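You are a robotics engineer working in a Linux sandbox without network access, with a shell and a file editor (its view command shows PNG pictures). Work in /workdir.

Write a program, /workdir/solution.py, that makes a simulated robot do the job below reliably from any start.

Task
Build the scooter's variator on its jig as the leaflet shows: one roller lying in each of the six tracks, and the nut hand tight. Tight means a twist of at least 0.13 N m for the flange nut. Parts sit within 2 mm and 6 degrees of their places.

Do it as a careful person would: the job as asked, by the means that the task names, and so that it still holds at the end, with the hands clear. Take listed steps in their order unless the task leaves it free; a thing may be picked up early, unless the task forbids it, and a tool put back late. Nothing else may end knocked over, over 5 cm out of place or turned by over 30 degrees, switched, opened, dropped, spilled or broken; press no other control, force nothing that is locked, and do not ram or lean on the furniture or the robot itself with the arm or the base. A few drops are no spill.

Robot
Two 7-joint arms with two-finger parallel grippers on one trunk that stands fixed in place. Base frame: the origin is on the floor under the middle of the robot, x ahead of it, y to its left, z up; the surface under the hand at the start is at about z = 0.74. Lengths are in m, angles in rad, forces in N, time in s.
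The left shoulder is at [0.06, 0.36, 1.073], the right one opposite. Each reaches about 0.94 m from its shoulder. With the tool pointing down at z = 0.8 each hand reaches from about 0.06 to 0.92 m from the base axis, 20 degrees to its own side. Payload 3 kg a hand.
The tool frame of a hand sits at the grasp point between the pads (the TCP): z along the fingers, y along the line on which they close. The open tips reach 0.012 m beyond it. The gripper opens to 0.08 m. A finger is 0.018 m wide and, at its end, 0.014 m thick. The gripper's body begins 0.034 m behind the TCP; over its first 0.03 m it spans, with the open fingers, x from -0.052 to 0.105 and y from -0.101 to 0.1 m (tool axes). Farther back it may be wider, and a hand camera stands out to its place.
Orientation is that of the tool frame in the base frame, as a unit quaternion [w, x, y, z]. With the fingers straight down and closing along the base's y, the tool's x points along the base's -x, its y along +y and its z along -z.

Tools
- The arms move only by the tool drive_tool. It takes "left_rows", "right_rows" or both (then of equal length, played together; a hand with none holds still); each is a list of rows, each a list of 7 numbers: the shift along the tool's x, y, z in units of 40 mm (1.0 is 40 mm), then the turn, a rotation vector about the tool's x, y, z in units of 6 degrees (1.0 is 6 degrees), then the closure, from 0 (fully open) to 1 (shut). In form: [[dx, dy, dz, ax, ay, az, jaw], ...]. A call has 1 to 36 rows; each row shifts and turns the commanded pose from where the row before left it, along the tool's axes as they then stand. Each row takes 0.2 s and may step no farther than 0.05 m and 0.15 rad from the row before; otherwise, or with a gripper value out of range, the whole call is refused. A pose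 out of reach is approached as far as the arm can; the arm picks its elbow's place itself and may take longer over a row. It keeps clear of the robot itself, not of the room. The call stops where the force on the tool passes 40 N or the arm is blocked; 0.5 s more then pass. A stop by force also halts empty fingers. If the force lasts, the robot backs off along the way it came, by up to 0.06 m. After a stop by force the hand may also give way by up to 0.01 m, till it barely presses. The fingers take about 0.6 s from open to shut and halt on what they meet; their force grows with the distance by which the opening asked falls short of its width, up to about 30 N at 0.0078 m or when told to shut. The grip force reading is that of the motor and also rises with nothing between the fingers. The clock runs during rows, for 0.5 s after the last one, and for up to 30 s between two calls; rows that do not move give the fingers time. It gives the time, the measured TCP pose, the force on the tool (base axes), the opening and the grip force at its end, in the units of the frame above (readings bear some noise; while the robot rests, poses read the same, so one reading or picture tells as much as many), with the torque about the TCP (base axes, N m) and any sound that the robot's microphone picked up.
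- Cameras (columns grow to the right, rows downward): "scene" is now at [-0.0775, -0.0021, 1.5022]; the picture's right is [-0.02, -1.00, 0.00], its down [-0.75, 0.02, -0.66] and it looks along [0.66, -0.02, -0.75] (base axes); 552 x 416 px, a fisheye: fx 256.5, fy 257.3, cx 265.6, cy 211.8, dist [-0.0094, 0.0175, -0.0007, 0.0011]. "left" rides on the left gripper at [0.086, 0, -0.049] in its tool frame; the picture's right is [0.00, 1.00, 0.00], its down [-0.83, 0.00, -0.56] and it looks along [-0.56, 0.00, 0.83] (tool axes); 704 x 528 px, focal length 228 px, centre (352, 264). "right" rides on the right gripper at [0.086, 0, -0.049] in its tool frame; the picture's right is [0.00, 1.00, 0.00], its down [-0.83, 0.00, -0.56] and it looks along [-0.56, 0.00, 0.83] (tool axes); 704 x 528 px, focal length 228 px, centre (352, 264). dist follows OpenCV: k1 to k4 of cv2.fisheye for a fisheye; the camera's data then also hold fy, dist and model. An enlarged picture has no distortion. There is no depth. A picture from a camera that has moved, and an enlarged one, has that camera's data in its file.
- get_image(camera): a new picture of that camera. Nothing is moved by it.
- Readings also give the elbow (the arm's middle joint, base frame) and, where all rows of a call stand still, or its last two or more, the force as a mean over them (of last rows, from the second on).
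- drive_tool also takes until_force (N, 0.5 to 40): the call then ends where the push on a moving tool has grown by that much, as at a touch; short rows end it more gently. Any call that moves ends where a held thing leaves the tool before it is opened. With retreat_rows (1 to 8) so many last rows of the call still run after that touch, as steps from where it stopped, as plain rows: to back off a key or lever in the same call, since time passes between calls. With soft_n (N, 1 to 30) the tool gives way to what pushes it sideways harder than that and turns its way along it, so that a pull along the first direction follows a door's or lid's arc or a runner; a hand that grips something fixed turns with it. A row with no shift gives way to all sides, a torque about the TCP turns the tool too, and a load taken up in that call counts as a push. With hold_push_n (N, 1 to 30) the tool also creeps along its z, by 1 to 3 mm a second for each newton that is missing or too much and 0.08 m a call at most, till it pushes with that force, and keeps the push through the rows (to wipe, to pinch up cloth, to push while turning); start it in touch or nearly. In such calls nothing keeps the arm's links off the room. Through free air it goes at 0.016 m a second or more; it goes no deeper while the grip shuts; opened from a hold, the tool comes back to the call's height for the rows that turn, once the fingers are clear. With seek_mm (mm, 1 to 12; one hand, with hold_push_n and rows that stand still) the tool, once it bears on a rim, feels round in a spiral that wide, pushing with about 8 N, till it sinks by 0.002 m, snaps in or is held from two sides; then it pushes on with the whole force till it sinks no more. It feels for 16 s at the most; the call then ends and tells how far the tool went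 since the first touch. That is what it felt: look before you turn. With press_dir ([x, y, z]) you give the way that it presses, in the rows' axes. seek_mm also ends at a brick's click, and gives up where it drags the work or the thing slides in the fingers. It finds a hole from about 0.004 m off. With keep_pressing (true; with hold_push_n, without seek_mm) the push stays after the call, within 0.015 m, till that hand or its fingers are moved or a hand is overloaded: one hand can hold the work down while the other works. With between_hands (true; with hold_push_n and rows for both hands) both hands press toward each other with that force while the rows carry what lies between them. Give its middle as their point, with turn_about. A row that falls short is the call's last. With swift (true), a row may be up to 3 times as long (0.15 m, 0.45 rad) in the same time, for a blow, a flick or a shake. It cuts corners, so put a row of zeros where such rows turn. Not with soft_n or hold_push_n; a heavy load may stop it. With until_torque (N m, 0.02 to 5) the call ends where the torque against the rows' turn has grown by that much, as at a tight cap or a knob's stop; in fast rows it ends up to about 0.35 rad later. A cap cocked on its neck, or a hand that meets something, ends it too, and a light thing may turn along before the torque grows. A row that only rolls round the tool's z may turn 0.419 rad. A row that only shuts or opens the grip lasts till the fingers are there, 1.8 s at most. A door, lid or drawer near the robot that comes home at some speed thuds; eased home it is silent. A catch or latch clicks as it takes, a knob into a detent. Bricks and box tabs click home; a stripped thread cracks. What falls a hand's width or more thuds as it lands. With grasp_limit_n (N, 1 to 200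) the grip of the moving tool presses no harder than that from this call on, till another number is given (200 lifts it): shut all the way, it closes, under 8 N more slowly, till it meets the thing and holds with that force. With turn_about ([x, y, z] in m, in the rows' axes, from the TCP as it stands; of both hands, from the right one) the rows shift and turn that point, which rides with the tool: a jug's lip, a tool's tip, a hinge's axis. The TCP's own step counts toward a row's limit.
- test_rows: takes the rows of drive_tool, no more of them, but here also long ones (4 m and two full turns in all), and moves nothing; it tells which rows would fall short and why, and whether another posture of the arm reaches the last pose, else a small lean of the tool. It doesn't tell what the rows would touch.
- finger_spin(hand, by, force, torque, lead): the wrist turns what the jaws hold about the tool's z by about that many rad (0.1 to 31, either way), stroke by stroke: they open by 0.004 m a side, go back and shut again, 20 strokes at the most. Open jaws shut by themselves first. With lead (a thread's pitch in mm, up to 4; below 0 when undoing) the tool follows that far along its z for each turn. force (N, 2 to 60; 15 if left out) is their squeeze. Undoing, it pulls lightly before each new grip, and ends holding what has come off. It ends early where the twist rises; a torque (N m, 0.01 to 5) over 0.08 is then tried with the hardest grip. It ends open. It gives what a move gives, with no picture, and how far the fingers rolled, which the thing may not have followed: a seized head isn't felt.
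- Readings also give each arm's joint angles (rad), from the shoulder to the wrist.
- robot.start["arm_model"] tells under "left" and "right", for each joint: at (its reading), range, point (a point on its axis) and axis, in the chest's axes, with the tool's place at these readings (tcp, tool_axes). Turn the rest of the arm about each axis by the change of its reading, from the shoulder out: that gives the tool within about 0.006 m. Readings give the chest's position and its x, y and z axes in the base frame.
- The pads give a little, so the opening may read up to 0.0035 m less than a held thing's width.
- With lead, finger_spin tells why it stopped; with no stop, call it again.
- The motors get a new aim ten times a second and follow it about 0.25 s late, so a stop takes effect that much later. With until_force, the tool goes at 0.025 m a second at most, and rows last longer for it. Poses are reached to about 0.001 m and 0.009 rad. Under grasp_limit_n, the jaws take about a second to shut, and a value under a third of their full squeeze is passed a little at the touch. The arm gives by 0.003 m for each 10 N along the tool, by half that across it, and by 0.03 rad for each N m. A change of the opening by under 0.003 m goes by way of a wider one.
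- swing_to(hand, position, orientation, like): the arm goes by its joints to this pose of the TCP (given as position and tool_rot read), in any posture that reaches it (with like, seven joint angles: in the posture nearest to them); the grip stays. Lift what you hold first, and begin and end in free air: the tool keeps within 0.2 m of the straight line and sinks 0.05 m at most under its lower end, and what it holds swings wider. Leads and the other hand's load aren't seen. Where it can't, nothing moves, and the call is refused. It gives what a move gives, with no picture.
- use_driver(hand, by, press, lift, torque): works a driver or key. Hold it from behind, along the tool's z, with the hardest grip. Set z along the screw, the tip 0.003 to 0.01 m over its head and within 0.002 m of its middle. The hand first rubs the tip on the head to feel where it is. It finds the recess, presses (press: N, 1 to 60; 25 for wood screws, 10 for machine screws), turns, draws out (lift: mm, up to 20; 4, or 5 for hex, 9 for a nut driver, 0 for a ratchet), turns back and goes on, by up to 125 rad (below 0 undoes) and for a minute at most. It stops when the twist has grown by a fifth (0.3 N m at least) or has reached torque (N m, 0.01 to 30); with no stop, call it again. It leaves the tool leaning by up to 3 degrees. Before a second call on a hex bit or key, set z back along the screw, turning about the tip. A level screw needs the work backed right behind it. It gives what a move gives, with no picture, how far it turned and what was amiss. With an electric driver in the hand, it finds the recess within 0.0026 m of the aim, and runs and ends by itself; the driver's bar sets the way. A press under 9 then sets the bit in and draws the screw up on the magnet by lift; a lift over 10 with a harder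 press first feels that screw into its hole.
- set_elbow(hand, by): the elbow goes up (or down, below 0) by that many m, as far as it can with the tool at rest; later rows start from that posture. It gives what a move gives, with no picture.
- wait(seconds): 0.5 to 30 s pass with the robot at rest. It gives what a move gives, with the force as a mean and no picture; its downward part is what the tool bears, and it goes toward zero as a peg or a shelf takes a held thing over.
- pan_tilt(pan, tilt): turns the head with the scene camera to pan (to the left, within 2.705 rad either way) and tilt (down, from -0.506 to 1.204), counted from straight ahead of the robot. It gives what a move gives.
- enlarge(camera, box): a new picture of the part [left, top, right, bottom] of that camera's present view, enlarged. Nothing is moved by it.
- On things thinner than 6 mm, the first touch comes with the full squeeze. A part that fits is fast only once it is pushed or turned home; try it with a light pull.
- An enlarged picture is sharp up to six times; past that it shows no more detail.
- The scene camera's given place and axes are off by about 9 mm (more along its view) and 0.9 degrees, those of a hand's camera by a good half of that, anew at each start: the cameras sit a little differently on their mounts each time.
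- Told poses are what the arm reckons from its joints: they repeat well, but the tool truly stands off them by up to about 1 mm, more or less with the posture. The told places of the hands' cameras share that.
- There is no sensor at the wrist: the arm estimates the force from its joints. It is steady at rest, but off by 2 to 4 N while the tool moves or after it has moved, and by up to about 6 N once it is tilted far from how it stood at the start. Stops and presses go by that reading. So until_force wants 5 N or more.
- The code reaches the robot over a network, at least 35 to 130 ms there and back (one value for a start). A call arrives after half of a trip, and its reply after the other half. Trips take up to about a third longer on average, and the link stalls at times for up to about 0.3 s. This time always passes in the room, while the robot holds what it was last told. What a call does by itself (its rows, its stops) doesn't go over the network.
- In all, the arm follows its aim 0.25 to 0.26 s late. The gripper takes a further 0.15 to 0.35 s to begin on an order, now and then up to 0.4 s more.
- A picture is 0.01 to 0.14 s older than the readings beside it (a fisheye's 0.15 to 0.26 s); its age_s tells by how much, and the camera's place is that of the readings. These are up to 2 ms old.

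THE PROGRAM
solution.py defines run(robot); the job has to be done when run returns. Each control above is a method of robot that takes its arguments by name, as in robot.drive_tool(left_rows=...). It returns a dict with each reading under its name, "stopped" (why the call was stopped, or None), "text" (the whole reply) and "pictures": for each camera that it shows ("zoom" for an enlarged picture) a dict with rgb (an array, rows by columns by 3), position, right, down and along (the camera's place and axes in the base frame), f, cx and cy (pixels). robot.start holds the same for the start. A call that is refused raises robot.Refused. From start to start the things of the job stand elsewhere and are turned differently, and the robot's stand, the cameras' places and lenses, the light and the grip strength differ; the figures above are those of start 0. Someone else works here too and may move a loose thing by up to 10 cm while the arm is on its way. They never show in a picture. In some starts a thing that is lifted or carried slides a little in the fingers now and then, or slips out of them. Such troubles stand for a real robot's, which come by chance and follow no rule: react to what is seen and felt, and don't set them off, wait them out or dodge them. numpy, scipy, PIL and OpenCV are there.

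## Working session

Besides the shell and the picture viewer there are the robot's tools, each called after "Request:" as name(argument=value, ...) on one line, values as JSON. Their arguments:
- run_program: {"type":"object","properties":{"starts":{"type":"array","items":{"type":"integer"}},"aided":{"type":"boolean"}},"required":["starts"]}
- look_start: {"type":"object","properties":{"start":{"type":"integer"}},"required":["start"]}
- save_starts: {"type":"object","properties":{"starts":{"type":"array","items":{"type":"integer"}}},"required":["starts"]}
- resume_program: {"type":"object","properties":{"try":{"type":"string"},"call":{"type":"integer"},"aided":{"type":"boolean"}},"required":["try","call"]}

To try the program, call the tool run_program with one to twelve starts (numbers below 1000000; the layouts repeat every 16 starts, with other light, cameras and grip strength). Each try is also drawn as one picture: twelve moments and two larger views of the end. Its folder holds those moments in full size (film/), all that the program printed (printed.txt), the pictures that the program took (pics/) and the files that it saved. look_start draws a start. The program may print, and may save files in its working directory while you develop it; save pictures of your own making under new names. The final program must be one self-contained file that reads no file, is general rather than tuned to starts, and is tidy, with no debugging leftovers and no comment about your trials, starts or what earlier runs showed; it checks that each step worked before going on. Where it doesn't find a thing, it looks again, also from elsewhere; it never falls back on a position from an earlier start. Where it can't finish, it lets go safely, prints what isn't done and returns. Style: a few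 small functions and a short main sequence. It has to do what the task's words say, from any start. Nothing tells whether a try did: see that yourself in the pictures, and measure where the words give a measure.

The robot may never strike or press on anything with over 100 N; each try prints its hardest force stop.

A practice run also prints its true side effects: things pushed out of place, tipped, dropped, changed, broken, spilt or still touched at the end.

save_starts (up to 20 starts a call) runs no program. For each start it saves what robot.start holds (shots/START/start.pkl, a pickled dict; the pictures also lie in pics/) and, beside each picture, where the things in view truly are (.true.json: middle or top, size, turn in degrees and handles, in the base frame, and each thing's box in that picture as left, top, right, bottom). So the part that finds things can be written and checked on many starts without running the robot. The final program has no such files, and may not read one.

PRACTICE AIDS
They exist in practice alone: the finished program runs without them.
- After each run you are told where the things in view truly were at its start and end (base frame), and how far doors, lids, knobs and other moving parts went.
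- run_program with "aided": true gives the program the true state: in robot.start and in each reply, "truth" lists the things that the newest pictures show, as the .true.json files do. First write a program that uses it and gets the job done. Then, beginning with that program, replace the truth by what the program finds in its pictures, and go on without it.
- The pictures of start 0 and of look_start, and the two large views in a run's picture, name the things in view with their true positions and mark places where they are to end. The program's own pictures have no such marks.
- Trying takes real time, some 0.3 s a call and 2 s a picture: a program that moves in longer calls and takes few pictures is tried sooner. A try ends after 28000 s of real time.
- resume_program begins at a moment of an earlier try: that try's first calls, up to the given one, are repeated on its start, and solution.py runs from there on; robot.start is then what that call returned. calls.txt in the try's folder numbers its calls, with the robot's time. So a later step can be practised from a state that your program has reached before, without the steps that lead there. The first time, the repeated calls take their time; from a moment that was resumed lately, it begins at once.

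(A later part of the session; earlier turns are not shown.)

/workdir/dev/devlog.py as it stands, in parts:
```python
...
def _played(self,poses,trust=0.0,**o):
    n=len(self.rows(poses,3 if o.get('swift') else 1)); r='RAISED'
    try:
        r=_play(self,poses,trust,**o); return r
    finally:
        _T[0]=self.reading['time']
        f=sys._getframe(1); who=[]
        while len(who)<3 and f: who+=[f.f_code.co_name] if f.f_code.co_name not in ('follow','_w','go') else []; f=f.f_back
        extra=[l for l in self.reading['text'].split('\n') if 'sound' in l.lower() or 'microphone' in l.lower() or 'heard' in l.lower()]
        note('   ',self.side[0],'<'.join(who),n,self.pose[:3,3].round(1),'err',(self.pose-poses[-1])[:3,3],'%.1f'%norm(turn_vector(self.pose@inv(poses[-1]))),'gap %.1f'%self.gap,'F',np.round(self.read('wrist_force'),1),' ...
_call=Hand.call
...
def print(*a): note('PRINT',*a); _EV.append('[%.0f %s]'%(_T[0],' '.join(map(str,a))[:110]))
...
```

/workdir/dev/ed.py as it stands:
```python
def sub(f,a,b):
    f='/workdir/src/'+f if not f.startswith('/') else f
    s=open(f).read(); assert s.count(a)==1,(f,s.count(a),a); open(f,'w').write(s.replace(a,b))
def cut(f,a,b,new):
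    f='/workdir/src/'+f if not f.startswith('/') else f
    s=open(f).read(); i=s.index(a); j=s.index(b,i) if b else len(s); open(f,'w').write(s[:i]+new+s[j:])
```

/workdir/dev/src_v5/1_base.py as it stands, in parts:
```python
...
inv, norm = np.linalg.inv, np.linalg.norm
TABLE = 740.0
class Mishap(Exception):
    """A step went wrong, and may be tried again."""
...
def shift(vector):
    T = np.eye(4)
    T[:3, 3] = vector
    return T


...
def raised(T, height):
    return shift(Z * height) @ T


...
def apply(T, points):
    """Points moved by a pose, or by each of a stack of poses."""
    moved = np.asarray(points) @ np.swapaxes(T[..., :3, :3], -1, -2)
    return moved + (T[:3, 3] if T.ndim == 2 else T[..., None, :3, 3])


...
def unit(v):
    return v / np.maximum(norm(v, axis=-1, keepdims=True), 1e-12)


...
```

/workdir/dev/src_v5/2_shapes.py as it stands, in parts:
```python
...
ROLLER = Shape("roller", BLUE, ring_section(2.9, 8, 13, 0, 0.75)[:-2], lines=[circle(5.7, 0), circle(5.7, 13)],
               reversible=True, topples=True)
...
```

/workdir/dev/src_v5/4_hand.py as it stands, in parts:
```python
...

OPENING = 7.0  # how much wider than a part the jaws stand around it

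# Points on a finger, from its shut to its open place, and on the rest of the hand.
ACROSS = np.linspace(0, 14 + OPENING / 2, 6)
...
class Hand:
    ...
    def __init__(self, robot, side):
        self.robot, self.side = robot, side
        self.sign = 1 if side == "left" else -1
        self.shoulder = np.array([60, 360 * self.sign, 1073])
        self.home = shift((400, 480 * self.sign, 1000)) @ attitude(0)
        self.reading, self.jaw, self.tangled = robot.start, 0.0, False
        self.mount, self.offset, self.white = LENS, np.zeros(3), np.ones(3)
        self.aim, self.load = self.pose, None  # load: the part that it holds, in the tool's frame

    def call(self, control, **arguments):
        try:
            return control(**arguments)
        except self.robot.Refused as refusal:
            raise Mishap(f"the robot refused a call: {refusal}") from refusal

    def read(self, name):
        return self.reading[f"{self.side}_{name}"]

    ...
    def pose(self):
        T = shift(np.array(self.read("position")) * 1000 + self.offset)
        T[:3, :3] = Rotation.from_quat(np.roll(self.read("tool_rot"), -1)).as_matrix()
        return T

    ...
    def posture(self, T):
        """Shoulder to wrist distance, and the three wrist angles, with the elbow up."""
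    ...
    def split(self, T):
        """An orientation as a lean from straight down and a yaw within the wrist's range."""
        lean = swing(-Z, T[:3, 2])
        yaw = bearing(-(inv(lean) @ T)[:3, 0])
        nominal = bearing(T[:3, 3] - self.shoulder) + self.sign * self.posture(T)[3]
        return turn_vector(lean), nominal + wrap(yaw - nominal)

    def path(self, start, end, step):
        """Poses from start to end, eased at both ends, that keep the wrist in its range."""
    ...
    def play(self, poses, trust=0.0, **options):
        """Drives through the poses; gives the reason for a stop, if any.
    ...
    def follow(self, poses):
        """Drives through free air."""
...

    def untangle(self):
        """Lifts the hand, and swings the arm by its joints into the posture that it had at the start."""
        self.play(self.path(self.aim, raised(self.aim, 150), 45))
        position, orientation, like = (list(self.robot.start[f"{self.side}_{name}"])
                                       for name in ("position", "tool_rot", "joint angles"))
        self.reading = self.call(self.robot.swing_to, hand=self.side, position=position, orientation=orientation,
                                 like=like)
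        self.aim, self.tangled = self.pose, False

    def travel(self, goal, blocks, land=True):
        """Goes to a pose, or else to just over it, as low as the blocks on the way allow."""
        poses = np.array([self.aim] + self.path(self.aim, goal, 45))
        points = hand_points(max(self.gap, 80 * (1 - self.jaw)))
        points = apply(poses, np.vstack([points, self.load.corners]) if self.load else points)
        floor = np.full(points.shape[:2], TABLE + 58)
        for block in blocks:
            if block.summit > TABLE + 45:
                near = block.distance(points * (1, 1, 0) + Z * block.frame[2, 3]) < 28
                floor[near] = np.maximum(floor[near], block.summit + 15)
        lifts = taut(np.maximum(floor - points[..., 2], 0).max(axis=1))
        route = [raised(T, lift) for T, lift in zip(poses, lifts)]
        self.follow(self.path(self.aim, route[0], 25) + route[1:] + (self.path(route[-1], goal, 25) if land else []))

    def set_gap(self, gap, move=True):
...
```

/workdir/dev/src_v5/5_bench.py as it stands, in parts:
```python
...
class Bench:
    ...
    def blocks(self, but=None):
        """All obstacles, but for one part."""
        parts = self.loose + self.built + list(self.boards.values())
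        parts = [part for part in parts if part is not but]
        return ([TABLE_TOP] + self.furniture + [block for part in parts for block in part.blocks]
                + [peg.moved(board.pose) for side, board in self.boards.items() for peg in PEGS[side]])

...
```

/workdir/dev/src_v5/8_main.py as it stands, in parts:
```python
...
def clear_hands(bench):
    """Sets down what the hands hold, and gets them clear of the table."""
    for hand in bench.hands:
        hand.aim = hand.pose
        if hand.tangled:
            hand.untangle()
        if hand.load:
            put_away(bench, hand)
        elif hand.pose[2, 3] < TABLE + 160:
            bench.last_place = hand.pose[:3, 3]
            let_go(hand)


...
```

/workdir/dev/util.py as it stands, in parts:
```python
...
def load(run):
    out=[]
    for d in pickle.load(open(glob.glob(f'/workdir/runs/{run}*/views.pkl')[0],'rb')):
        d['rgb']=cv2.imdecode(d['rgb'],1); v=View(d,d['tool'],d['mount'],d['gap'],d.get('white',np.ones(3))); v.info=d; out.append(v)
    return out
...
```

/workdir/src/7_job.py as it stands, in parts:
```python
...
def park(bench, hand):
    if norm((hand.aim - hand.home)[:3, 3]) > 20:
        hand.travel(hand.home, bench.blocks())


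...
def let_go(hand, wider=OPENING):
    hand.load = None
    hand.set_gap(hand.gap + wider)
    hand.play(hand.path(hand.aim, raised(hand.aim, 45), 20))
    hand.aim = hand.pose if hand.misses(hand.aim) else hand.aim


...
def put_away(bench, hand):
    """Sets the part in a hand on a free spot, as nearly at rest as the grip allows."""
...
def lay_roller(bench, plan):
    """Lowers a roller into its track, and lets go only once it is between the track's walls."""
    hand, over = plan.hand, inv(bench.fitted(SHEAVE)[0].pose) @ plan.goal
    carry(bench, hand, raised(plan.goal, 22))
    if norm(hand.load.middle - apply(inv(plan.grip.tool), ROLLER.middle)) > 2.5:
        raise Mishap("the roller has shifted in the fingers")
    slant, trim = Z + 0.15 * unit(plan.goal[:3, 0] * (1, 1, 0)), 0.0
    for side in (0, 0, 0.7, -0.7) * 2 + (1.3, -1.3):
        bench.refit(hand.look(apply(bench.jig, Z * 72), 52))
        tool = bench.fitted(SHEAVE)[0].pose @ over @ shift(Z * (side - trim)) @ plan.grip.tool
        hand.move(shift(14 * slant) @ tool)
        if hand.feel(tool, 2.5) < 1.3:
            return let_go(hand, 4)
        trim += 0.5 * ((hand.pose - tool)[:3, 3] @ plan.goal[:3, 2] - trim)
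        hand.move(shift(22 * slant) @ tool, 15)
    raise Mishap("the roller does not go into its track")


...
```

```bash
cd /workdir && grep -h -B4 -A3 "refused" runs/036_*/log.txt | cut -c1-260 | head -30; for s in 112 113 114 115 116 117 118 121 122 124 125 126; do echo -n "$s: "; grep -E " q " runs/036_start$s/log.txt | python3 -c "
import sys,numpy as np
d={'l':[],'r':[]}
for l in sys.stdin:
    w=l.split(); i=w.index('q'); d[w[2]].append(int(w[i+1]))
print({k:np.percentile(v,[0,5,50,95,100]).round().tolist() for k,v in d.items()})"; done
```

```text
1108.0 c578      r travel<carry<lay_roller 22 [764.7 -86.9 870.3] err [-43.58  10.1   19.76] 22.9 gap 11.9 F [-0.7  0.3 -0.2] Mz 0.06 st 0.06 q -90 -100 94 -46 m-66  
1108.9 c579      r travel<carry<lay_roller 6 [764.9 -87.5 870.1] err [-43.38   9.5   19.56] 22.3 gap 11.9 F [ 0.3  0.7 -0.9] Mz 0.00 st 0.06 q -90 -100 94 -46 m-67  
1108.9 c579  PRINT Setback: the right hand was stopped: out of reach.
1109.9 c580      r untangle<clear_hands<recover 5 [765.3 -88.8 905.5] err [   0.4   -1.3 -114.6] 0.0 gap 11.9 F [ 1.   0.1 -1. ] Mz -0.03 st 0.07 q -91 -95 95 -47 m-68  
1109.9 c581  PRINT Setback: the robot refused a call: it found no way there; nothing moved.
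1111.1 c582      r untangle<clear_hands<recover 5 [766.4 -89.7 925.2] err [   1.1   -0.9 -130.3] 0.5 gap 11.9 F [ 1.   0.  -0.6] Mz 0.07 st 0.11 q -91 -94 96 -47 m-68  
1121.0 c584      r travel<carry<set_down 18 [665.5 -56.4 787.9] err [ 1.5  -0.33  1.06] 0.4 gap 11.9 F [ 0.9  0.2 -0.2] Mz 0.09 st 0.00 q 9 -10 39 3 m-3  
1121.0 c585    look 167 right regard [676.46 -50.15 774.63] 16.40
--
1366.3 c783      r travel<carry<lay_roller 28 [ 814.1 -103.7  873.3] err [-38.31   0.03  21.83] 28.5 gap 11.9 F [-0.6  1.2 -0.5] Mz 0.06 st 0.29 q -91 -103 85 -78 m-96  
1367.1 c784      r travel<carry<lay_roller 6 [ 815.  -106.1  872.2] err [-37.41  -2.37  20.73] 27.6 gap 11.9 F [-0.6  1.5 -0.4] Mz 0.06 st 0.28 q -91 -103 85 -78 m-98  
1367.1 c784  PRINT Setback: the right hand was stopped: out of reach.
1368.1 c785      r untangle<clear_hands<recover 5 [ 814.7 -106.3  917.1] err [  -0.3   -0.2 -105.1] 0.2 gap 11.9 F [ 0.5  1.3 -0.8] Mz -0.19 st 0.29 q -89 -101 88 -79 m-98  
1368.1 c786  PRINT Setback: the robot refused a call: it found no way there; nothing moved.
1369.2 c787      r untangle<clear_hands<recover 5 [ 815.7 -107.9  937.3] err [   1.    -1.6 -129.8] 0.4 gap 11.9 F [-0.3  0.2 -0.1] Mz -0.04 st 0.32 q -91 -97 88 -79 m-99  
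1379.1 c789      r travel<carry<set_down 19 [716.1 -86.8 788.5] err [ 1.49 -0.46  1.26] 0.5 gap 11.9 F [-1.   0.7  1.1] Mz 0.01 st 0.00 q 10 -11 44 -1 m-7  
1379.1 c790    look 219 right regard [726.92 -80.66 774.85] 16.40
112: {'l': [-51.0, -42.0, -13.0, 15.0, 44.0], 'r': [-19.0, -8.0, 23.0, 53.0, 143.0]}
113: {'l': [-43.0, -28.0, 5.0, 47.0, 127.0], 'r': [-135.0, -27.0, 21.0, 135.0, 145.0]}
114: {'l': [-44.0, -41.0, -6.0, 40.0, 44.0], 'r': [-10.0, -2.0, 10.0, 46.0, 50.0]}
115: {'l': [-37.0, -28.0, 12.0, 139.0, 143.0], 'r': [-99.0, -44.0, -2.0, 31.0, 34.0]}
116: {'l': [-39.0, -16.0, 12.0, 126.0, 144.0], 'r': [-5.0, 12.0, 122.0, 143.0, 146.0]}
117: {'l': [-46.0, -36.0, -10.0, -4.0, 2.0], 'r': [-20.0, -5.0, 1.0, 17.0, 27.0]}
118: {'l': [-33.0, -29.0, -10.0, 13.0, 14.0], 'r': [-123.0, -42.0, -17.0, 18.0, 45.0]}
121: {'l': [-34.0, -32.0, -10.0, 7.0, 7.0], 'r': [-5.0, 2.0, 10.0, 33.0, 38.0]}
122: {'l': [-42.0, -41.0, -20.0, -10.0, 8.0], 'r': [-135.0, -114.0, -13.0, 12.0, 32.0]}
124: {'l': [-56.0, -55.0, -28.0, -14.0, 6.0], 'r': [-125.0, -100.0, -10.0, 22.0, 32.0]}
125: {'l': [-50.0, -48.0, -29.0, -18.0, -5.0], 'r': [-125.0, -88.0, 1.0, 34.0, 52.0]}
126: {'l': [-46.0, -44.0, -35.0, -4.0, 4.0], 'r': [-23.0, -15.0, 2.0, 26.0, 36.0]}
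```

```bash
cd /workdir && python3 - <<'E'
import sys; sys.path.insert(0,'dev')
from ed import *
sub('7_job.py',"""    slant, trim = Z + 0.15 * unit(plan.goal[:3, 0] * (1, 1, 0)), 0.0
""","""    outward = unit((apply(plan.goal, ROLLER.middle) - bench.jig[:3, 3]) * (1, 1, 0))
    slant, trim = Z + 0.15 * outward, 0.0
""")
sub('8_main.py',"""        if hand.tangled:
            hand.untangle()
        if hand.load:
            put_away(bench, hand)
        elif hand.pose[2, 3] < TABLE + 160:
            bench.last_place = hand.pose[:3, 3]
            let_go(hand)
""","""        if not hand.load and hand.pose[2, 3] < TABLE + 160:
            bench.last_place = hand.pose[:3, 3]
            let_go(hand)
        if hand.tangled:
            hand.untangle()
        if hand.load:
            put_away(bench, hand)
""")
sub('4_hand.py',"""        self.aim, self.load = self.pose, None  # load: the part that it holds, in the tool's frame
""","""        self.aim = self.first_pose = self.pose
        self.load = None  # the part that it holds, in the tool's frame
""")
sub('4_hand.py',"""        self.play(self.path(self.aim, raised(self.aim, 150), 45))
        position""","""        for goal in (raised(self.aim, 100), self.first_pose):
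            self.play(self.path(self.aim, goal, 45))
            self.aim = self.pose
        position""")
sub('4_hand.py',"""    def travel(self, goal, blocks, land=True):
        \"\"\"Goes to a pose, or else to just over it, as low as the blocks on the way allow.\"\"\"
""","""    def route(self, goal, blocks, land):
        \"\"\"The way to a pose, or else to just over it, as low as the blocks on the way allow.\"\"\"
""")
sub('4_hand.py',"""        self.follow(self.path(self.aim, route[0], 25) + route[1:] + (self.path(route[-1], goal, 25) if land else []))
""","""        return self.path(self.aim, route[0], 25) + route[1:] + (self.path(route[-1], goal, 25) if land else [])

    def travel(self, goal, blocks, land=True):
        \"\"\"Goes that way, and once more if the shoulder has turned over, which would soon bring it to a stop.\"\"\"
        self.follow(self.route(goal, blocks, land))
        if abs(np.degrees(self.read("joint angles")[2])) > 80:
            self.untangle()
            self.follow(self.route(goal, blocks, land))
""")
sub('/workdir/dev/devlog.py',"[[2,4,5,6]]","[[2,4,5,6,0,1]]")
E
for s in 112 113 115 116 118 122 124 125; do echo == $s; grep -E " q " runs/036_start$s/log.txt | python3 -c "
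import sys,numpy as np
last={'l':None,'r':None}
for l in sys.stdin:
    w=l.split(); i=w.index('q'); q=int(w[i+1]); h=w[2]
    if last[h] and (abs(q)>80)!=(abs(last[h][0])>80): print(h,last[h][1],last[h][0],'->',' '.join(w[1:9]),q)
    last[h]=(q,' '.join(w[1:9]))
" | cut -c1-200; done
```

```text
== 112
r c990 r travel<park<scan 12 [ 400.8 -480.5 1000.5] 37 -> c1002 r travel<scan<find 13 [ 547.6 -195.6 926.5] 106
r c1008 r travel<scan<find 10 [ 547.8 -324.5 926.7] 94 -> c1012 r travel<park<scan 11 [ 399.6 -479.3 1000.1] 40
r c1020 r travel<park<scan 9 [ 400. -480.1 999.7] 42 -> c1032 r travel<scan<recover 14 [ 620.4 -193.5 958.4] 119
r c1047 r travel<scan<find 12 [ 658.5 -378.7 965.5] 121 -> c1050 r travel<park<scan 12 [ 399. -479.6 1000.3] 47
r c1055 r travel<scan<find 11 [ 658.4 -527.7 965.3] 52 -> c1058 r travel<park<scan 12 [ 400.3 -480. 1000.5] 128
== 113
r c284 r travel<park<scan 23 [ 399.5 -478.9 1001.1] -45 -> c290 r travel<view_work<check_work 37 [692.3 -31.7 912. ] -120
r c300 r untangle<clear_hands<recover 5 [742.9 -31.9 914.5] err -91 -> c302 r travel<carry<set_down 17 [570.9 -45.6 788.3] err 11
r c605 r travel<park<inspect 23 [ 398.8 -480. 999.7] -51 -> c623 r travel<inspect<fetch 21 [ 623.2 -474.7 813.5] -112
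r c631 r untangle<clear_hands<recover 5 [618.3 32.9 966.7] err -88 -> c633 r travel<carry<set_down 21 [623.3 59.6 782.7] err 26
l c876 l travel<view_work<check_work 22 [696.4 14.2 909.4] err 63 -> c879 l travel<park<turn_sheave 38 [ 401.1 481.4 1000.4] 127
l c879 l travel<park<turn_sheave 38 [ 401.1 481.4 1000.4] 127 -> c890 l travel<inspect<fetch 24 [ 561.7 -170.8 812.1] 46
r c1009 r travel<park<inspect 38 [ 400.6 -480.4 1000.1] 50 -> c1026 r travel<inspect<fetch 31 [556.2 183.4 815.2] err 144
r c1108 r let_go<clear_hands<run 4 [764.3 -9.8 937.7] err 125 -> c1109 r travel<park<run 22 [ 398.9 -478.7 1001.5] 59
== 115
l c236 l travel<park<turn_sheave 38 [402.3 481.2 998.1] err 38 -> c257 l travel<inspect<fetch 21 [687.5 -9.7 820.8] err 137
l c270 l travel<view_work<check_work 29 [749.5 8.4 909.5] err 143 -> c273 l travel<park<turn_sheave 38 [399.7 480.4 999.6] err 57
r c256 r travel<park<inspect 21 [ 399. -479.3 1000.5] -51 -> c274 r travel<turn_sheave<bring_seat_near 35 [790.8 -34.4 859.2] err -99
r c279 r untangle<clear_hands<recover 5 [800.9 -41.6 959.8] err -92 -> c281 r travel<park<scan 12 [ 399.9 -479.7 999.6] -13
l c273 l travel<park<turn_sheave 38 [399.7 480.4 999.6] err 57 -> c282 l travel<scan<recover 20 [704.6 -4.3 969.8] err 118
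l c282 l travel<scan<recover 20 [704.6 -4.3 969.8] err 118 -> c285 l travel<park<view_work 21 [ 400.1 480.1 1000.2] 56
l c285 l travel<park<view_work 21 [ 400.1 480.1 1000.2] 56 -> c293 l travel<inspect<fetch 22 [687.5 -45.3 816.2] err 122
l c293 l travel<inspect<fetch 22 [687.5 -45.3 816.2] err 122 -> c296 l travel<park<inspect 23 [ 399.8 478.9 1000.3] 56
l c296 l travel<park<inspect 23 [ 399.8 478.9 1000.3] 56 -> c334 l travel<inspect<fetch 23 [659.4 -81.5 816. ] 135
l c339 l let_go<clear_hands<recover 4 [650.2 -91.6 821.8] err 124 -> c340 l travel<park<scan 24 [ 402. 480.2 1001.2] 53
l c340 l travel<park<scan 24 [ 402. 480.2 1001.2] 53 -> c351 l travel<inspect<fetch 23 [ 648.4 -102.7 820.7] 138
l c357 l travel<inspect<fetch 20 [ 641.1 -125.8 830.9] 129 -> c359 l travel<park<inspect 26 [ 399.9 480. 1000.4] 53
l c359 l travel<park<inspect 26 [ 399.9 480. 1000.4] 53 -> c366 l travel<inspect<fetch 24 [ 676.1 -111.8 822.8] 138
l c372 l let_go<clear_hands<recover 4 [ 680.1 -131.8 832.5] 137 -> c373 l travel<park<scan 25 [ 400.9 479.6 1000.2] 52
l c373 l travel<park<scan 25 [ 400.9 479.6 1000.2] 52 -> c395 l travel<inspect<fetch 24 [ 699.2 -104.7 822.1] 129
l c398 l travel<inspect<fetch 7 [ 679.5 -114.1 822. 125 -> c401 l travel<park<inspect 25 [400.9 481. 999.1] err 50
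l c401 l travel<park<inspect 25 [400.9 481. 999.1] err 50 -> c426 l travel<inspect<fetch 24 [ 698.6 -105.7 823. 131
l c426 l travel<inspect<fetch 24 [ 698.6 -105.7 823. 131 -> c429 l travel<park<inspect 25 [400.1 480.1 999.6] err 48
== 116
r c243 r travel<view_work<check_work 37 [737.4 20.1 900.7] err 60 -> c246 r travel<park<inspect 38 [ 400.6 -481.1 999.4] 126
r c305 r travel<view_work<check_work 37 [737.1 20.2 900.7] err 143 -> c308 r travel<park<inspect 38 [ 399.9 -479.4 999.3] 58
r c308 r travel<park<inspect 38 [ 399.9 -479.4 999.3] 58 -> c367 r travel<view_work<check_work 37 [737.3 20.3 900.7] err 144
r c367 r travel<view_work<check_work 37 [737.3 20.3 900.7] err 144 -> c370 r travel<park<turn_sheave 38 [ 401.2 -480.2 1000. 56
r c370 r travel<park<turn_sheave 38 [ 401.2 -480.2 1000. 56 -> c437 r travel<view_work<check_work 37 [738. 19.2 900.4] err 146
r c437 r travel<view_work<check_work 37 [738. 19.2 900.4] err 146 -> c440 r travel<park<inspect 38 [ 400.4 -479.6 1000.1] 55
r c440 r travel<park<inspect 38 [ 400.4 -479.6 1000.1] 55 -> c495 r travel<scan<recover 17 [ 728.4 -135.7 964.2] 119
r c499 r travel<view_work<check_work 37 [737.5 19.4 901.3] err 143 -> c502 r travel<park<inspect 38 [ 400.5 -480.1 1000.5] 57
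r c502 r travel<park<inspect 38 [ 400.5 -480.1 1000.5] 57 -> c561 r travel<view_work<check_work 37 [737.3 20. 901. ] 145
r c561 r travel<view_work<check_work 37 [737.3 20. 901. ] 145 -> c564 r travel<park<inspect 38 [ 401.3 -479.7 1000.6] 55
r c564 r travel<park<inspect 38 [ 401.3 -479.7 1000.6] 55 -> c619 r travel<scan<recover 20 [719.4 -13. 964.4] err 120
r c623 r travel<view_work<check_work 37 [737.7 20.6 901.4] err 139 -> c626 r travel<park<inspect 38 [ 400.1 -480. 1000.1] 59
r c626 r travel<park<inspect 38 [ 400.1 -480. 1000.1] 59 -> c677 r travel<turn_sheave<bring_seat_near 38 [798.1 10.9 857. ] 143
r c699 r travel<view_work<check_work 31 [737.3 20.1 900.8] err 135 -> c702 r travel<park<turn_sheave 38 [ 399.8 -479.7 999.6] 61
r c702 r travel<park<turn_sheave 38 [ 399.8 -479.7 999.6] 61 -> c715 r travel<inspect<fetch 15 [ 756. -410.3 815.4] 118
r c725 r let_go<set_down<fetch 4 [675.4 40.4 801.2] err 128 -> c726 r travel<park<inspect 23 [ 400.1 -479.6 1001.3] 56
r c726 r travel<park<inspect 23 [ 400.1 -479.6 1001.3] 56 -> c781 r travel<scan<recover 21 [702.8 20.4 964.3] err 119
r c785 r travel<view_work<check_work 37 [737.1 21. 901.1] err 136 -> c788 r travel<park<inspect 38 [ 399.7 -479.6 1000.1] 60
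r c788 r travel<park<inspect 38 [ 399.7 -479.6 1000.1] 60 -> c843 r travel<scan<recover 20 [710.5 -3.7 963.5] err 113
r c847 r travel<view_work<check_work 37 [737.8 20.4 900.7] err 129 -> c850 r travel<park<inspect 38 [ 400.6 -480. 1000.2] 63
r c850 r travel<park<inspect 38 [ 400.6 -480. 1000.2] 63 -> c909 r travel<view_work<check_work 37 [737.4 19.9 901.2] err 131
r c917 r travel<view_work<turn_sheave 4 [737.4 19.8 901.4] err 131 -> c920 r travel<park<inspect 38 [ 399.4 -478.8 1001.1] 62
r c920 r travel<park<inspect 38 [ 399.4 -478.8 1001.1] 62 -> c980 r travel<view_work<check_work 37 [738.1 19.9 900.6] err 133
r c980 r travel<view_work<check_work 37 [738.1 19.9 900.6] err 133 -> c983 r travel<park<inspect 38 [ 399.9 -479.8 999.4] 62
r c983 r travel<park<inspect 38 [ 399.9 -479.8 999.4] 62 -> c1009 r travel<inspect<fetch 19 [715. -74.7 815.4] err 121
r c1019 r let_go<set_down<fetch 4 [672.3 44.3 800.1] err 127 -> c1020 r travel<park<inspect 24 [ 399.6 -479.8 999.6] 61
l c1072 l travel<view_work<turn_sheave 28 [745.1 58.4 905.9] err 58 -> c1075 l travel<park<inspect 37 [400.9 480.1 999.6] err 127
r c1020 r travel<park<inspect 24 [ 399.6 -479.8 999.6] 61 -> c1076 r travel<inspect<fetch 36 [711. -72.2 835.8] err 139
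r c1087 r travel<inspect<fetch 5 [653.4 2.5 812. ] 136 -> c1089 r travel<park<inspect 21 [ 401. -480.2 1000.2] 54
l c1075 l travel<park<inspect 37 [400.9 480.1 999.6] err 127 -> c1090 l travel<inspect<fetch 25 [671.3 35.5 814.2] err 50
r c1089 r travel<park<inspect 21 [ 401. -480.2 1000.2] 54 -> c1102 r travel<inspect<fetch 29 [638. 60.7 811.7] err 133
r c1133 r travel<view_work<check_work 12 [758.4 6. 891.5] err 125 -> c1135 r travel<park<turn_sheave 23 [ 400.9 -480.9 999.1] 55
r c1135 r travel<park<turn_sheave 23 [ 400.9 -480.9 999.1] 55 -> c1154 r travel<inspect<fetch 18 [ 606.6 -214.7 812.4] 123
r c1164 r let_go<set_down<fetch 4 [669.4 40.1 799.7] err 126 -> c1165 r travel<park<inspect 23 [ 399.5 -479.7 999.6] 48
l c1153 l travel<park<inspect 37 [400.9 479.3 999.5] err 44 -> c1166 l travel<inspect<fetch 20 [677.8 40.1 814.3] err 135
l c1187 l let_go<set_down<fetch 4 [672.9 36.8 799.3] err 141 -> c1188 l travel<park<inspect 24 [401.2 480. 999.9] err 54
r c1165 r travel<park<inspect 23 [ 399.5 -479.7 999.6] 48 -> c1189 r travel<inspect<fetch 20 [652.5 3.4 811.7] err 141
r c1211 r travel<view_work<turn_sheave 4 [737.6 20.9 901.1] err 117 -> c1214 r travel<park<inspect 38 [ 399.9 -479.1 1000.9] 65
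l c1188 l travel<park<inspect 24 [401.2 480. 999.9] err 54 -> c1215 l travel<inspect<fetch 15 [697.8 280.4 829.1] err 129
l c1389 l let_go<clear_hands<run 4 [815.3 38.9 939.9] err 117 -> c1390 l travel<park<run 22 [ 399.3 479.5 1000.8] 61
== 118
r c864 r travel<park<scan 21 [ 400.5 -480.7 1000. -54 -> c869 r travel<view_work<check_work 36 [ 746.7 -119.3 904.2] -113
r c916 r travel<view_work<check_work 6 [ 746.5 -118.9 906.2] -107 -> c919 r travel<park<inspect 37 [ 401. -480.6 1000.7] -59
== 122
r c344 r travel<park<scan 20 [ 399.3 -479.1 1000.8] -45 -> c349 r travel<view_work<check_work 35 [ 736.1 -124.3 900.2] -123
r c363 r let_go<set_down<put_away 4 [664. -55.1 805.7] err -112 -> c364 r travel<park<scan 20 [ 399.1 -478.3 1002.2] -65
r c364 r travel<park<scan 20 [ 399.1 -478.3 1002.2] -65 -> c369 r travel<view_work<check_work 36 [ 736.7 -123.5 899. -97
r c419 r untangle<clear_hands<recover 5 [ 809.6 -122.8 915.5] -92 -> c421 r travel<carry<set_down 18 [662.4 -56.1 787. ] 9
r c564 r let_go<set_down<put_away 4 [634. -55.7 805.9] err -43 -> c565 r travel<park<scan 20 [ 398.8 -479.7 998.7] -135
r c582 r untangle<clear_hands<recover 5 [766.4 -89.7 925.2] err -91 -> c584 r travel<carry<set_down 18 [665.5 -56.4 787.9] err 9
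r c668 r let_go<set_down<put_away 4 [649.2 -70.7 810.4] err -43 -> c669 r travel<park<run 20 [ 400.3 -480.2 1001.8] -134
== 124
r c546 r travel<park<scan 20 [ 399.5 -480.2 999.4] -52 -> c551 r travel<view_work<check_work 35 [ 744.8 -162.2 908.6] -114
r c676 r untangle<clear_hands<recover 5 [768.7 9.1 979.1] err -92 -> c678 r travel<park<scan 10 [ 400. -480. 1000.5] -10
== 125
r c515 r travel<park<scan 21 [ 400.8 -481.1 999.9] -52 -> c520 r travel<view_work<check_work 35 [ 798.5 -117.3 914.5] -116
r c530 r untangle<clear_hands<recover 5 [795.6 -88.1 925. ] -91 -> c532 r travel<carry<set_down 19 [669.8 -40.8 786.9] err 11
r c770 r travel<park<scan 21 [ 401.1 -481.4 1002. -48 -> c775 r travel<view_work<check_work 35 [ 797.3 -115.9 913.7] -122
r c787 r untangle<clear_hands<recover 5 [ 815.7 -107.9 937.3] -91 -> c789 r travel<carry<set_down 19 [716.1 -86.8 788.5] err 10
r c914 r travel<park<scan 18 [ 400.1 -481. 999.8] -51 -> c919 r travel<view_work<check_work 35 [ 798.7 -116.5 913.4] -118
r c937 r untangle<clear_hands<run 5 [816.5 -99.6 925.9] err -92 -> c939 r travel<carry<set_down 19 [668.8 -39.1 788.3] err 11
```

```bash
cd /workdir && python3 - <<'E'
import pickle,glob,numpy as np
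from scipy.optimize import least_squares
from scipy.spatial.transform import Rotation as R
s=pickle.load(open(glob.glob('shots/*/start.pkl')[0],'rb'))
for side,sg in (('right',-1),('left',1)):
    m=s['arm_model'][side]
    def fk(q):
        T=np.eye(4)
        for a,p,ax,qq in zip(m['at'],m['point'],m['axis'],q):
            M=np.eye(4); M[:3,:3]=R.from_rotvec(np.array(ax)*(qq-a)).as_matrix(); M[:3,3]=p-M[:3,:3]@p; T=T@M
        E=np.eye(4); E[:3,:3]=np.array(m['tool_axes']).T; E[:3,3]=m['tcp']; return T@E
    for home in ((.52,.48,1.1),(.5,.48,1.08)):
        def f(x):
            T=fk(np.insert(x,2,0)); return np.r_[T[:3,3]-(home[0],home[1]*sg,home[2]-1.073),R.from_matrix(T[:3,:3]@np.diag([-1,1,-1])).as_rotvec()]
        print(side,home,np.insert(least_squares(f,[0,-.2,2.1,0,1.2,0]).x,2,0).round(2))
E
```

```text
right (0.52, 0.48, 1.1) [-0.26 -0.24  0.    2.26 -0.    1.12 -0.26]
right (0.5, 0.48, 1.08) [-0.27 -0.28  0.    2.35 -0.    1.07 -0.27]
left (0.52, 0.48, 1.1) [-0.26 -0.24  0.    2.26  0.    1.12 -0.26]
left (0.5, 0.48, 1.08) [-0.27 -0.28  0.    2.35  0.    1.07 -0.27]
```

```bash
cd /workdir && python3 - <<'E'
import sys; sys.path.insert(0,'dev')
from ed import *
sub('4_hand.py',"""        self.aim = self.first_pose = self.pose
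        self.load = None  # the part that it holds, in the tool's frame
""","""        self.aim, self.load = self.pose, None  # load: the part that it holds, in the tool's frame
""")
sub('4_hand.py',"shift((400, 480 * self.sign, 1000))","shift((520, 480 * self.sign, 1100))")
cut('4_hand.py',"    def untangle(self):","    def route(self","")
sub('4_hand.py',"""    def travel(self, goal, blocks, land=True):
""","""    def retire(self, blocks):
        \"\"\"Goes out of the way, and there swings the arm by its joints into an easy posture.\"\"\"
        if self.play(self.route(self.home, blocks, True)):
            raise Mishap(f"the {self.side} hand was stopped on its way back")
        self.reading = self.call(self.robot.swing_to, hand=self.side, position=(self.home[:3, 3] / 1000).tolist(),
                                 orientation=[0, 0, 1, 0], like=EASY_POSTURE)
        self.aim, self.tangled = self.pose, False

    def travel(self, goal, blocks, land=True):
""")
sub('4_hand.py',"""        \"\"\"Goes that way, and once more if the shoulder has turned over, which would soon bring it to a stop.\"\"\"""",
"""        \"\"\"Goes to a pose; sets out anew if the shoulder turns over, which would soon bring the arm to a stop.\"\"\"""")
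sub('4_hand.py',"            self.untangle()\n","            self.retire(blocks)\n")
sub('4_hand.py',"""OPENING = 7.0  # how much wider than a part the jaws stand around it
""","""OPENING = 7.0  # how much wider than a part the jaws stand around it
EASY_POSTURE = [-0.26, -0.24, 0.0, 2.26, 0.0, 1.12, -0.26]  # joint angles with the elbow up, out of the way
""")
sub('7_job.py',"""    if norm((hand.aim - hand.home)[:3, 3]) > 20:
        hand.travel(hand.home, bench.blocks())
""","""    if norm((hand.aim - hand.home)[:3, 3]) > 20:
        hand.retire(bench.blocks())
""")
sub('8_main.py',"            hand.untangle()\n","            hand.retire(bench.blocks())\n")
E
grep -n "held\|fit regard" runs/036_start122/log.txt | cut -c1-190 | head -60
```

```text
98: 108.2 c60   PICK dark shim right cost 6.08 w 27 lean 30 tip 30 -> lean 30 tip 30 goal [ 814.9 -109.7  812. ] ax[0. 0. 1.] yaw 152.0 held [-0.07  0.    7.63] gz 73.0
105: 119.1 c66     fit regard 33 dark shim 0.73 [ 814.5  -109.45  849.8 ] ax[0.01 0.02 1.  ] yaw 152.1
106: 119.1 c66     held True [0.32 0.   7.12] change [-0.39  0.   -0.02] [-0.82  0.01 -0.52]
120: 134.4 c74   PICK steel sleeve right cost 1.64 w 20 lean 10 tip 10 -> lean 10 tip 10 goal [ 814.9 -109.7  796. ] ax[0. 0. 1.] yaw -178.0 held [ 1.01  0.   13.13] gz 70.0
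127: 148.1 c80     fit regard 36 steel sleeve 0.72 [ 815.49 -109.69  848.61] ax[ 0.01 -0.    1.  ] yaw -178.1
128: 148.1 c80     held True [ 0.62  0.03 12.67] change [-0.17  0.03  0.04] [-0.16 -0.03 -0.05]
143: 172.5 c89   PICK sliding sheave left cost 2.54 w 27 lean 0 tip -0 -> lean 0 tip -0 goal [659.87 -64.8  740.5 ] ax[0. 0. 1.] yaw -90.0 held [ 0.   0.  18.2] gz 13.5
150: 182.6 c95     fit regard 39 sliding sheave 0.73 [659.51 -64.43 765.68] ax[-0. -0.  1.] yaw -89.8
151: 182.6 c95     held True [ 0.22  0.05 18.16] change [-0.3   0.05  0.29] [-0.26 -0.06  0.08]
160: 197.6 c101  PICK sliding sheave right cost 5.24 w 27 lean 10 tip 10 -> lean 10 tip 10 goal [ 814.9 -109.7  792. ] ax[0. 0. 1.] yaw -178.0 held [-3.98  0.   18.74] gz 65.0
167: 211.1 c107    fit regard 41 sliding sheave 0.80 [ 814.49 -109.7   849.6 ] ax[-0. -0.  1.] yaw -177.5
168: 211.1 c107    held True [-4.1   0.01 18.66] change [-0.13  0.01 -0.14] [-0.06 -0.08 -0.17]
183: 234.1 c115  PICK roller right cost 3.55 w 13 lean 0 tip -0 -> lean 15 tip 15 goal [797.28 -92.68 812.1 ] ax[-0.47 -0.88  0.  ] yaw -28.2 held [-12.2   0.   13.6] gz 72.1
190: 248.2 c121    fit regard 44 roller 0.49 [796.03 -91.54 833.64] ax[-0.46 -0.89 -0.01] yaw -27.6
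191: 248.2 c121    held True [-13.14   0.04  12.25] change [ 0.    0.04 -0.91] [ 0.8   0.01 -0.81]
245: 296.9 c163    fit regard 55 roller 0.58 [648.97 -69.24 773.87] ax[-0.51  0.86 -0.01] yaw -149.7
246: 296.9 c163    held True [-13.14   0.04  12.21] change [ 0.    0.   -0.04] [ 0.65 -0.03 -0.44]
265: 325.3 c174  PICK roller right cost 4.42 w 13 lean 0 tip -0 -> lean 15 tip 15 goal [797.17 -92.58 812.09] ax[-0.47 -0.88  0.  ] yaw -28.2 held [-12.2   0.   13.6] gz 72.1
272: 338.9 c180    fit regard 61 roller 0.54 [797.49 -92.22 833.32] ax[-0.49 -0.87 -0.  ] yaw -29.1
273: 338.9 c180    held True [-12.24  -0.28  13.61] change [ 0.   -0.28 -0.04] [-0.35  0.02  0.97]
327: 386.6 c222    fit regard 72 roller 0.62 [662.77 -55.15 773.98] ax[-0.5   0.86  0.  ] yaw -149.7
328: 386.6 c222    held True [-12.24  -0.28  13.55] change [ 0.    0.   -0.06] [ 0.32  0.03 -0.21]
347: 426.4 c234  PICK roller right cost 4.05 w 13 lean 0 tip -0 -> lean 15 tip 15 goal [797.35 -92.42 812.14] ax[-0.47 -0.88 -0.  ] yaw -28.3 held [-12.2   0.   13.6] gz 72.1
354: 439.9 c240    fit regard 77 roller 0.53 [797.09 -91.8  834.62] ax[-0.47 -0.88 -0.01] yaw -28.1
355: 439.9 c240    held True [-12.38  -0.06  13.63] change [ 0.   -0.06 -0.71] [ 0.21 -0.01 -0.05]
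406: 486.9 c274  PICK roller right cost 6.46 w 13 lean 0 tip -0 -> lean 15 tip 15 goal [ 809.15 -133.2   812.02] ax[ 1.    0.04 -0.  ] yaw 92.3 held [-12.2   0.   13.6] gz 72.0
413: 498.1 c280    fit regard 87 roller 0.43 [ 810.11 -139.64  834.33] ax[1.   0.02 0.02] yaw 91.6
414: 498.1 c280    held True [-12.26  -0.45   7.44] change [-0.   -0.45 -5.7 ] [-1.45  0.03  0.82]
418: 504.1 c282    fit regard 88 roller 0.47 [668.23 -82.6  773.32] ax[-0.49  0.87 -0.03] yaw -150.7
419: 504.1 c282    held True [-12.26  -0.51   4.56] change [ 0.   -0.06 -2.88] [1.36 0.03 0.54]
441: 531.5 c292  PICK roller right cost 7.08 w 13 lean 0 tip -0 -> lean 15 tip 15 goal [ 809.19 -133.09  812.05] ax[1.   0.04 0.  ] yaw 92.3 held [-12.2   0.   13.6] gz 72.1
448: 544.5 c298    fit regard 93 roller 0.58 [ 809.47 -134.25  834.24] ax[1.   0.04 0.  ] yaw 92.5
449: 544.5 c298    held True [-12.26  -0.09  12.47] change [ 0.   -0.09 -0.64] [-0.2  -0.04 -0.29]
503: 593.5 c340    fit regard 104 roller 0.65 [663.22 -54.8  773.16] ax[-0.49  0.87 -0.01] yaw -150.7
504: 593.5 c340    held True [-12.26   0.01  12.53] change [0.   0.1  0.07] [ 0.55 -0.02  0.56]
528: 631.9 c352  PICK roller right cost 7.82 w 13 lean 0 tip -0 -> lean 15 tip 15 goal [ 809.36 -132.51  812.39] ax[1.   0.04 0.  ] yaw 92.5 held [-12.2   0.   13.6] gz 72.4
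535: 645.1 c358    fit regard 109 roller 0.40 [ 810.07 -140.05  834.54] ax[1.   0.05 0.02] yaw 93.0
536: 645.1 c358    held True [-12.24   0.     7.67] change [ 0.    0.   -5.96] [-0.89 -0.01 -0.2 ]
540: 651.2 c360    fit regard 110 roller 0.50 [671.78 -58.3  774.31] ax[-0.51  0.86  0.01] yaw -149.6
541: 651.2 c360    held True [-12.24   0.38  12.05] change [0.   0.38 4.38] [-0.57  0.   -0.75]
565: 689.3 c372  PICK roller right cost 8.05 w 13 lean 0 tip -0 -> lean 15 tip -15 goal [ 822.35 -131.79  812.43] ax[-1.   -0.05 -0.  ] yaw -87.4 held [12.2  0.  13.6] gz 72.4
572: 700.9 c378    fit regard 115 roller 0.59 [ 822.9  -132.27  834.51] ax[-1.   -0.06 -0.01] yaw -86.7
573: 700.9 c378    held True [11.88 -0.16 14.02] change [ 0.   -0.16  0.22] [-0.08 -0.01 -1.08]
599: 735.8 c387  PICK roller right cost 12.92 w 13 lean 0 tip -0 -> lean 22 tip -22 goal [ 799.84 -126.52  813.38] ax[-0.54  0.84 -0.  ] yaw -147.0 held [12.2  0.  13.6] gz 73.4
606: 746.0 c393    fit regard 119 roller 0.65 [ 799.71 -126.16  834.46] ax[-0.56  0.83 -0.01] yaw -145.9
607: 746.0 c393    held True [11.65 -0.08 12.56] change [ 0.   -0.08 -0.35] [ 0.11 -0.03 -0.93]
648: 795.4 c411  PICK roller right cost 9.43 w 13 lean 30 tip 30 -> lean 15 tip 15 goal [809.36 -86.49 812.24] ax[-0.87 -0.5  -0.  ] yaw -60.3 held [-12.2   0.   13.6] gz 72.2
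659: 822.2 c422    fit regard 124 roller 0.58 [676.03 -55.7  772.43] ax[-0.51  0.86  0.  ] yaw -149.6
660: 822.2 c422    held True [-12.15   0.06  14.44] change [ 0.    0.06 -0.1 ] [-0.29 -0.01 -0.41]
692: 848.2 c432  PICK roller right cost 7.12 w 13 lean 0 tip -0 -> lean 15 tip 15 goal [809.3  -86.22 812.59] ax[-0.87 -0.5  -0.  ] yaw -60.3 held [-12.2   0.   13.6] gz 72.6
699: 860.0 c438    fit regard 129 roller 0.50 [807.86 -84.61 834.05] ax[-0.86 -0.5  -0.02] yaw -60.1
700: 860.0 c438    held True [-12.35   0.07  13.47] change [ 0.    0.07 -0.1 ] [ 0.74  0.02 -0.01]
754: 908.0 c480    fit regard 140 roller 0.66 [648.17 -84.5  773.76] ax[-0.51  0.86  0.  ] yaw -149.1
755: 908.0 c480    held True [-12.35  -0.02  13.44] change [ 0.   -0.09 -0.03] [-0.29 -0.03 -0.93]
790: 946.0 c493  PICK roller right cost 7.54 w 13 lean 0 tip -0 -> lean 15 tip 15 goal [809.42 -86.48 812.25] ax[-0.87 -0.5  -0.  ] yaw -60.3 held [-12.2   0.   13.6] gz 72.2
797: 957.6 c499    fit regard 145 roller 0.36 [812.63 -90.95 835.63] ax[-0.88 -0.48 -0.01] yaw -61.3
798: 957.6 c499    held True [-11.92  -0.03  18.49] change [ 0.   -0.03  4.92] [-0.07  0.04  0.85]
802: 962.9 c501    fit regard 146 roller 0.33 [669.65 -51.43 774.08] ax[-0.5   0.86  0.01] yaw -149.8
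803: 962.9 c501    held False [-11.92  -0.03  18.49] change [0. 0. 0.] [-0. -0. -0.]
837:1000.8 c513  PICK roller right cost 8.46 w 13 lean 1 tip -0 -> lean 15 tip 15 goal [809.26 -86.45 812.29] ax[-0.87 -0.5  -0.  ] yaw -60.3 held [-12.2   0.   13.6] gz 72.3
```

```bash
cd /workdir && python3 dev/show.py 036_start122 44 87 109 145 88 110 && cat dev/show.py dev/util.py | head -70
```

```text
import sys; sys.path.insert(0,'/workdir/dev')
from util import *
names=SHAPES
run=sys.argv[1]; V=load(run); ims=[]
for a in sys.argv[2:]:
    plain=a.endswith('p'); v=V[int(a.rstrip('p'))]; best={}
    for n,s,T in v.info['fits']:
        if s>best.get(n,(0,))[0]: best[n]=(s,T)
    im=draw(v,[] if plain else [(names[n],T) for n,(s,T) in best.items()])
    cv2.putText(im,a+' '+v.info['by']+' '+' '.join('%s %.2f'%(n[-6:],s) for n,(s,T) in best.items()),(5,22),0,.7,(0,255,255),2); ims.append(im)
n=len(ims); mont(ims,1 if n==1 else 2 if n<=4 else 3 if n<=9 else 4,704 if n<=4 else 520 if n<=9 else 400)
import glob, pickle, time, sys
SRC=''.join(open(f).read() for f in sorted(glob.glob('/workdir/src/[1-8]_*.py')))
exec(compile(SRC,'src','exec'))
SHAPES={x.name:x for x in list(ORDER)+[JIG,BOARD]}
np.set_printoptions(precision=2,suppress=True,linewidth=170)
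def toolpose(pic,r,h,mode='b'):
    C=np.eye(4); C[:3,:3]=Rotation.from_matrix(np.array([pic['right'],pic['down'],pic['along']]).T).as_matrix(); C[:3,3]=np.array(pic['position'])*1000
    T=C@inv(LENS)
    return T if mode=='a' else placed(T,np.array(r[h+'_position'])*1000)
def draw(view,items,gamma=0.7):
    im=np.ascontiguousarray((255*(view.rgb/view.rgb.max())**gamma).astype('u1')[...,::-1])
    for shape,T in items:
        for u,v in view.outline(shape,T)[1]:
            cv2.circle(im,(int(u*16),int(v*16)),14,(0,0,255),-1,cv2.LINE_AA,4)
    return im
def mont(ims,cols,w=704,out='/tmp/m.png'):
    ims=[cv2.resize(i,(w,w*3//4),interpolation=cv2.INTER_AREA) for i in ims]
    while len(ims)%cols: ims.append(np.zeros_like(ims[0]))
    cv2.imwrite(out,np.vstack([np.hstack(ims[i:i+cols]) for i in range(0,len(ims),cols)]))
def load(run):
    out=[]
    for d in pickle.load(open(glob.glob(f'/workdir/runs/{run}*/views.pkl')[0],'rb')):
        d['rgb']=cv2.imdecode(d['rgb'],1); v=View(d,d['tool'],d['mount'],d['gap'],d.get('white',np.ones(3))); v.info=d; out.append(v)
    return out
def runof(s): return glob.glob(f'/workdir/runs/01[56]_start{s%16+16}')[0].split('/')[-1]
def tiles(s):
    V=load(runof(s)); J=V[0].info['jigs']
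    out=[v for v in V if abs(v.info['point'][2]-740)<3 and not np.allclose(v.info['mount'],LENS) and any(abs(v.info['point'][0]-J[v.info['side']][0,3]-x)<6 for x in (-145,35,-75))]
    for side in J:
        cal=[v for v in V if v.info['side']==side and abs(v.info['point'][2]-760)<3][-1]; mine=[v for v in out if v.info['side']==side]
        cal.camera=cal.tool@mine[0].info['mount']; cal.eye=cal.camera[:3,3]
        w=np.percentile(cal.colours(apply(J[side],LABEL)),75,axis=0)
        for v in mine: v.white=w
    return out,J
```

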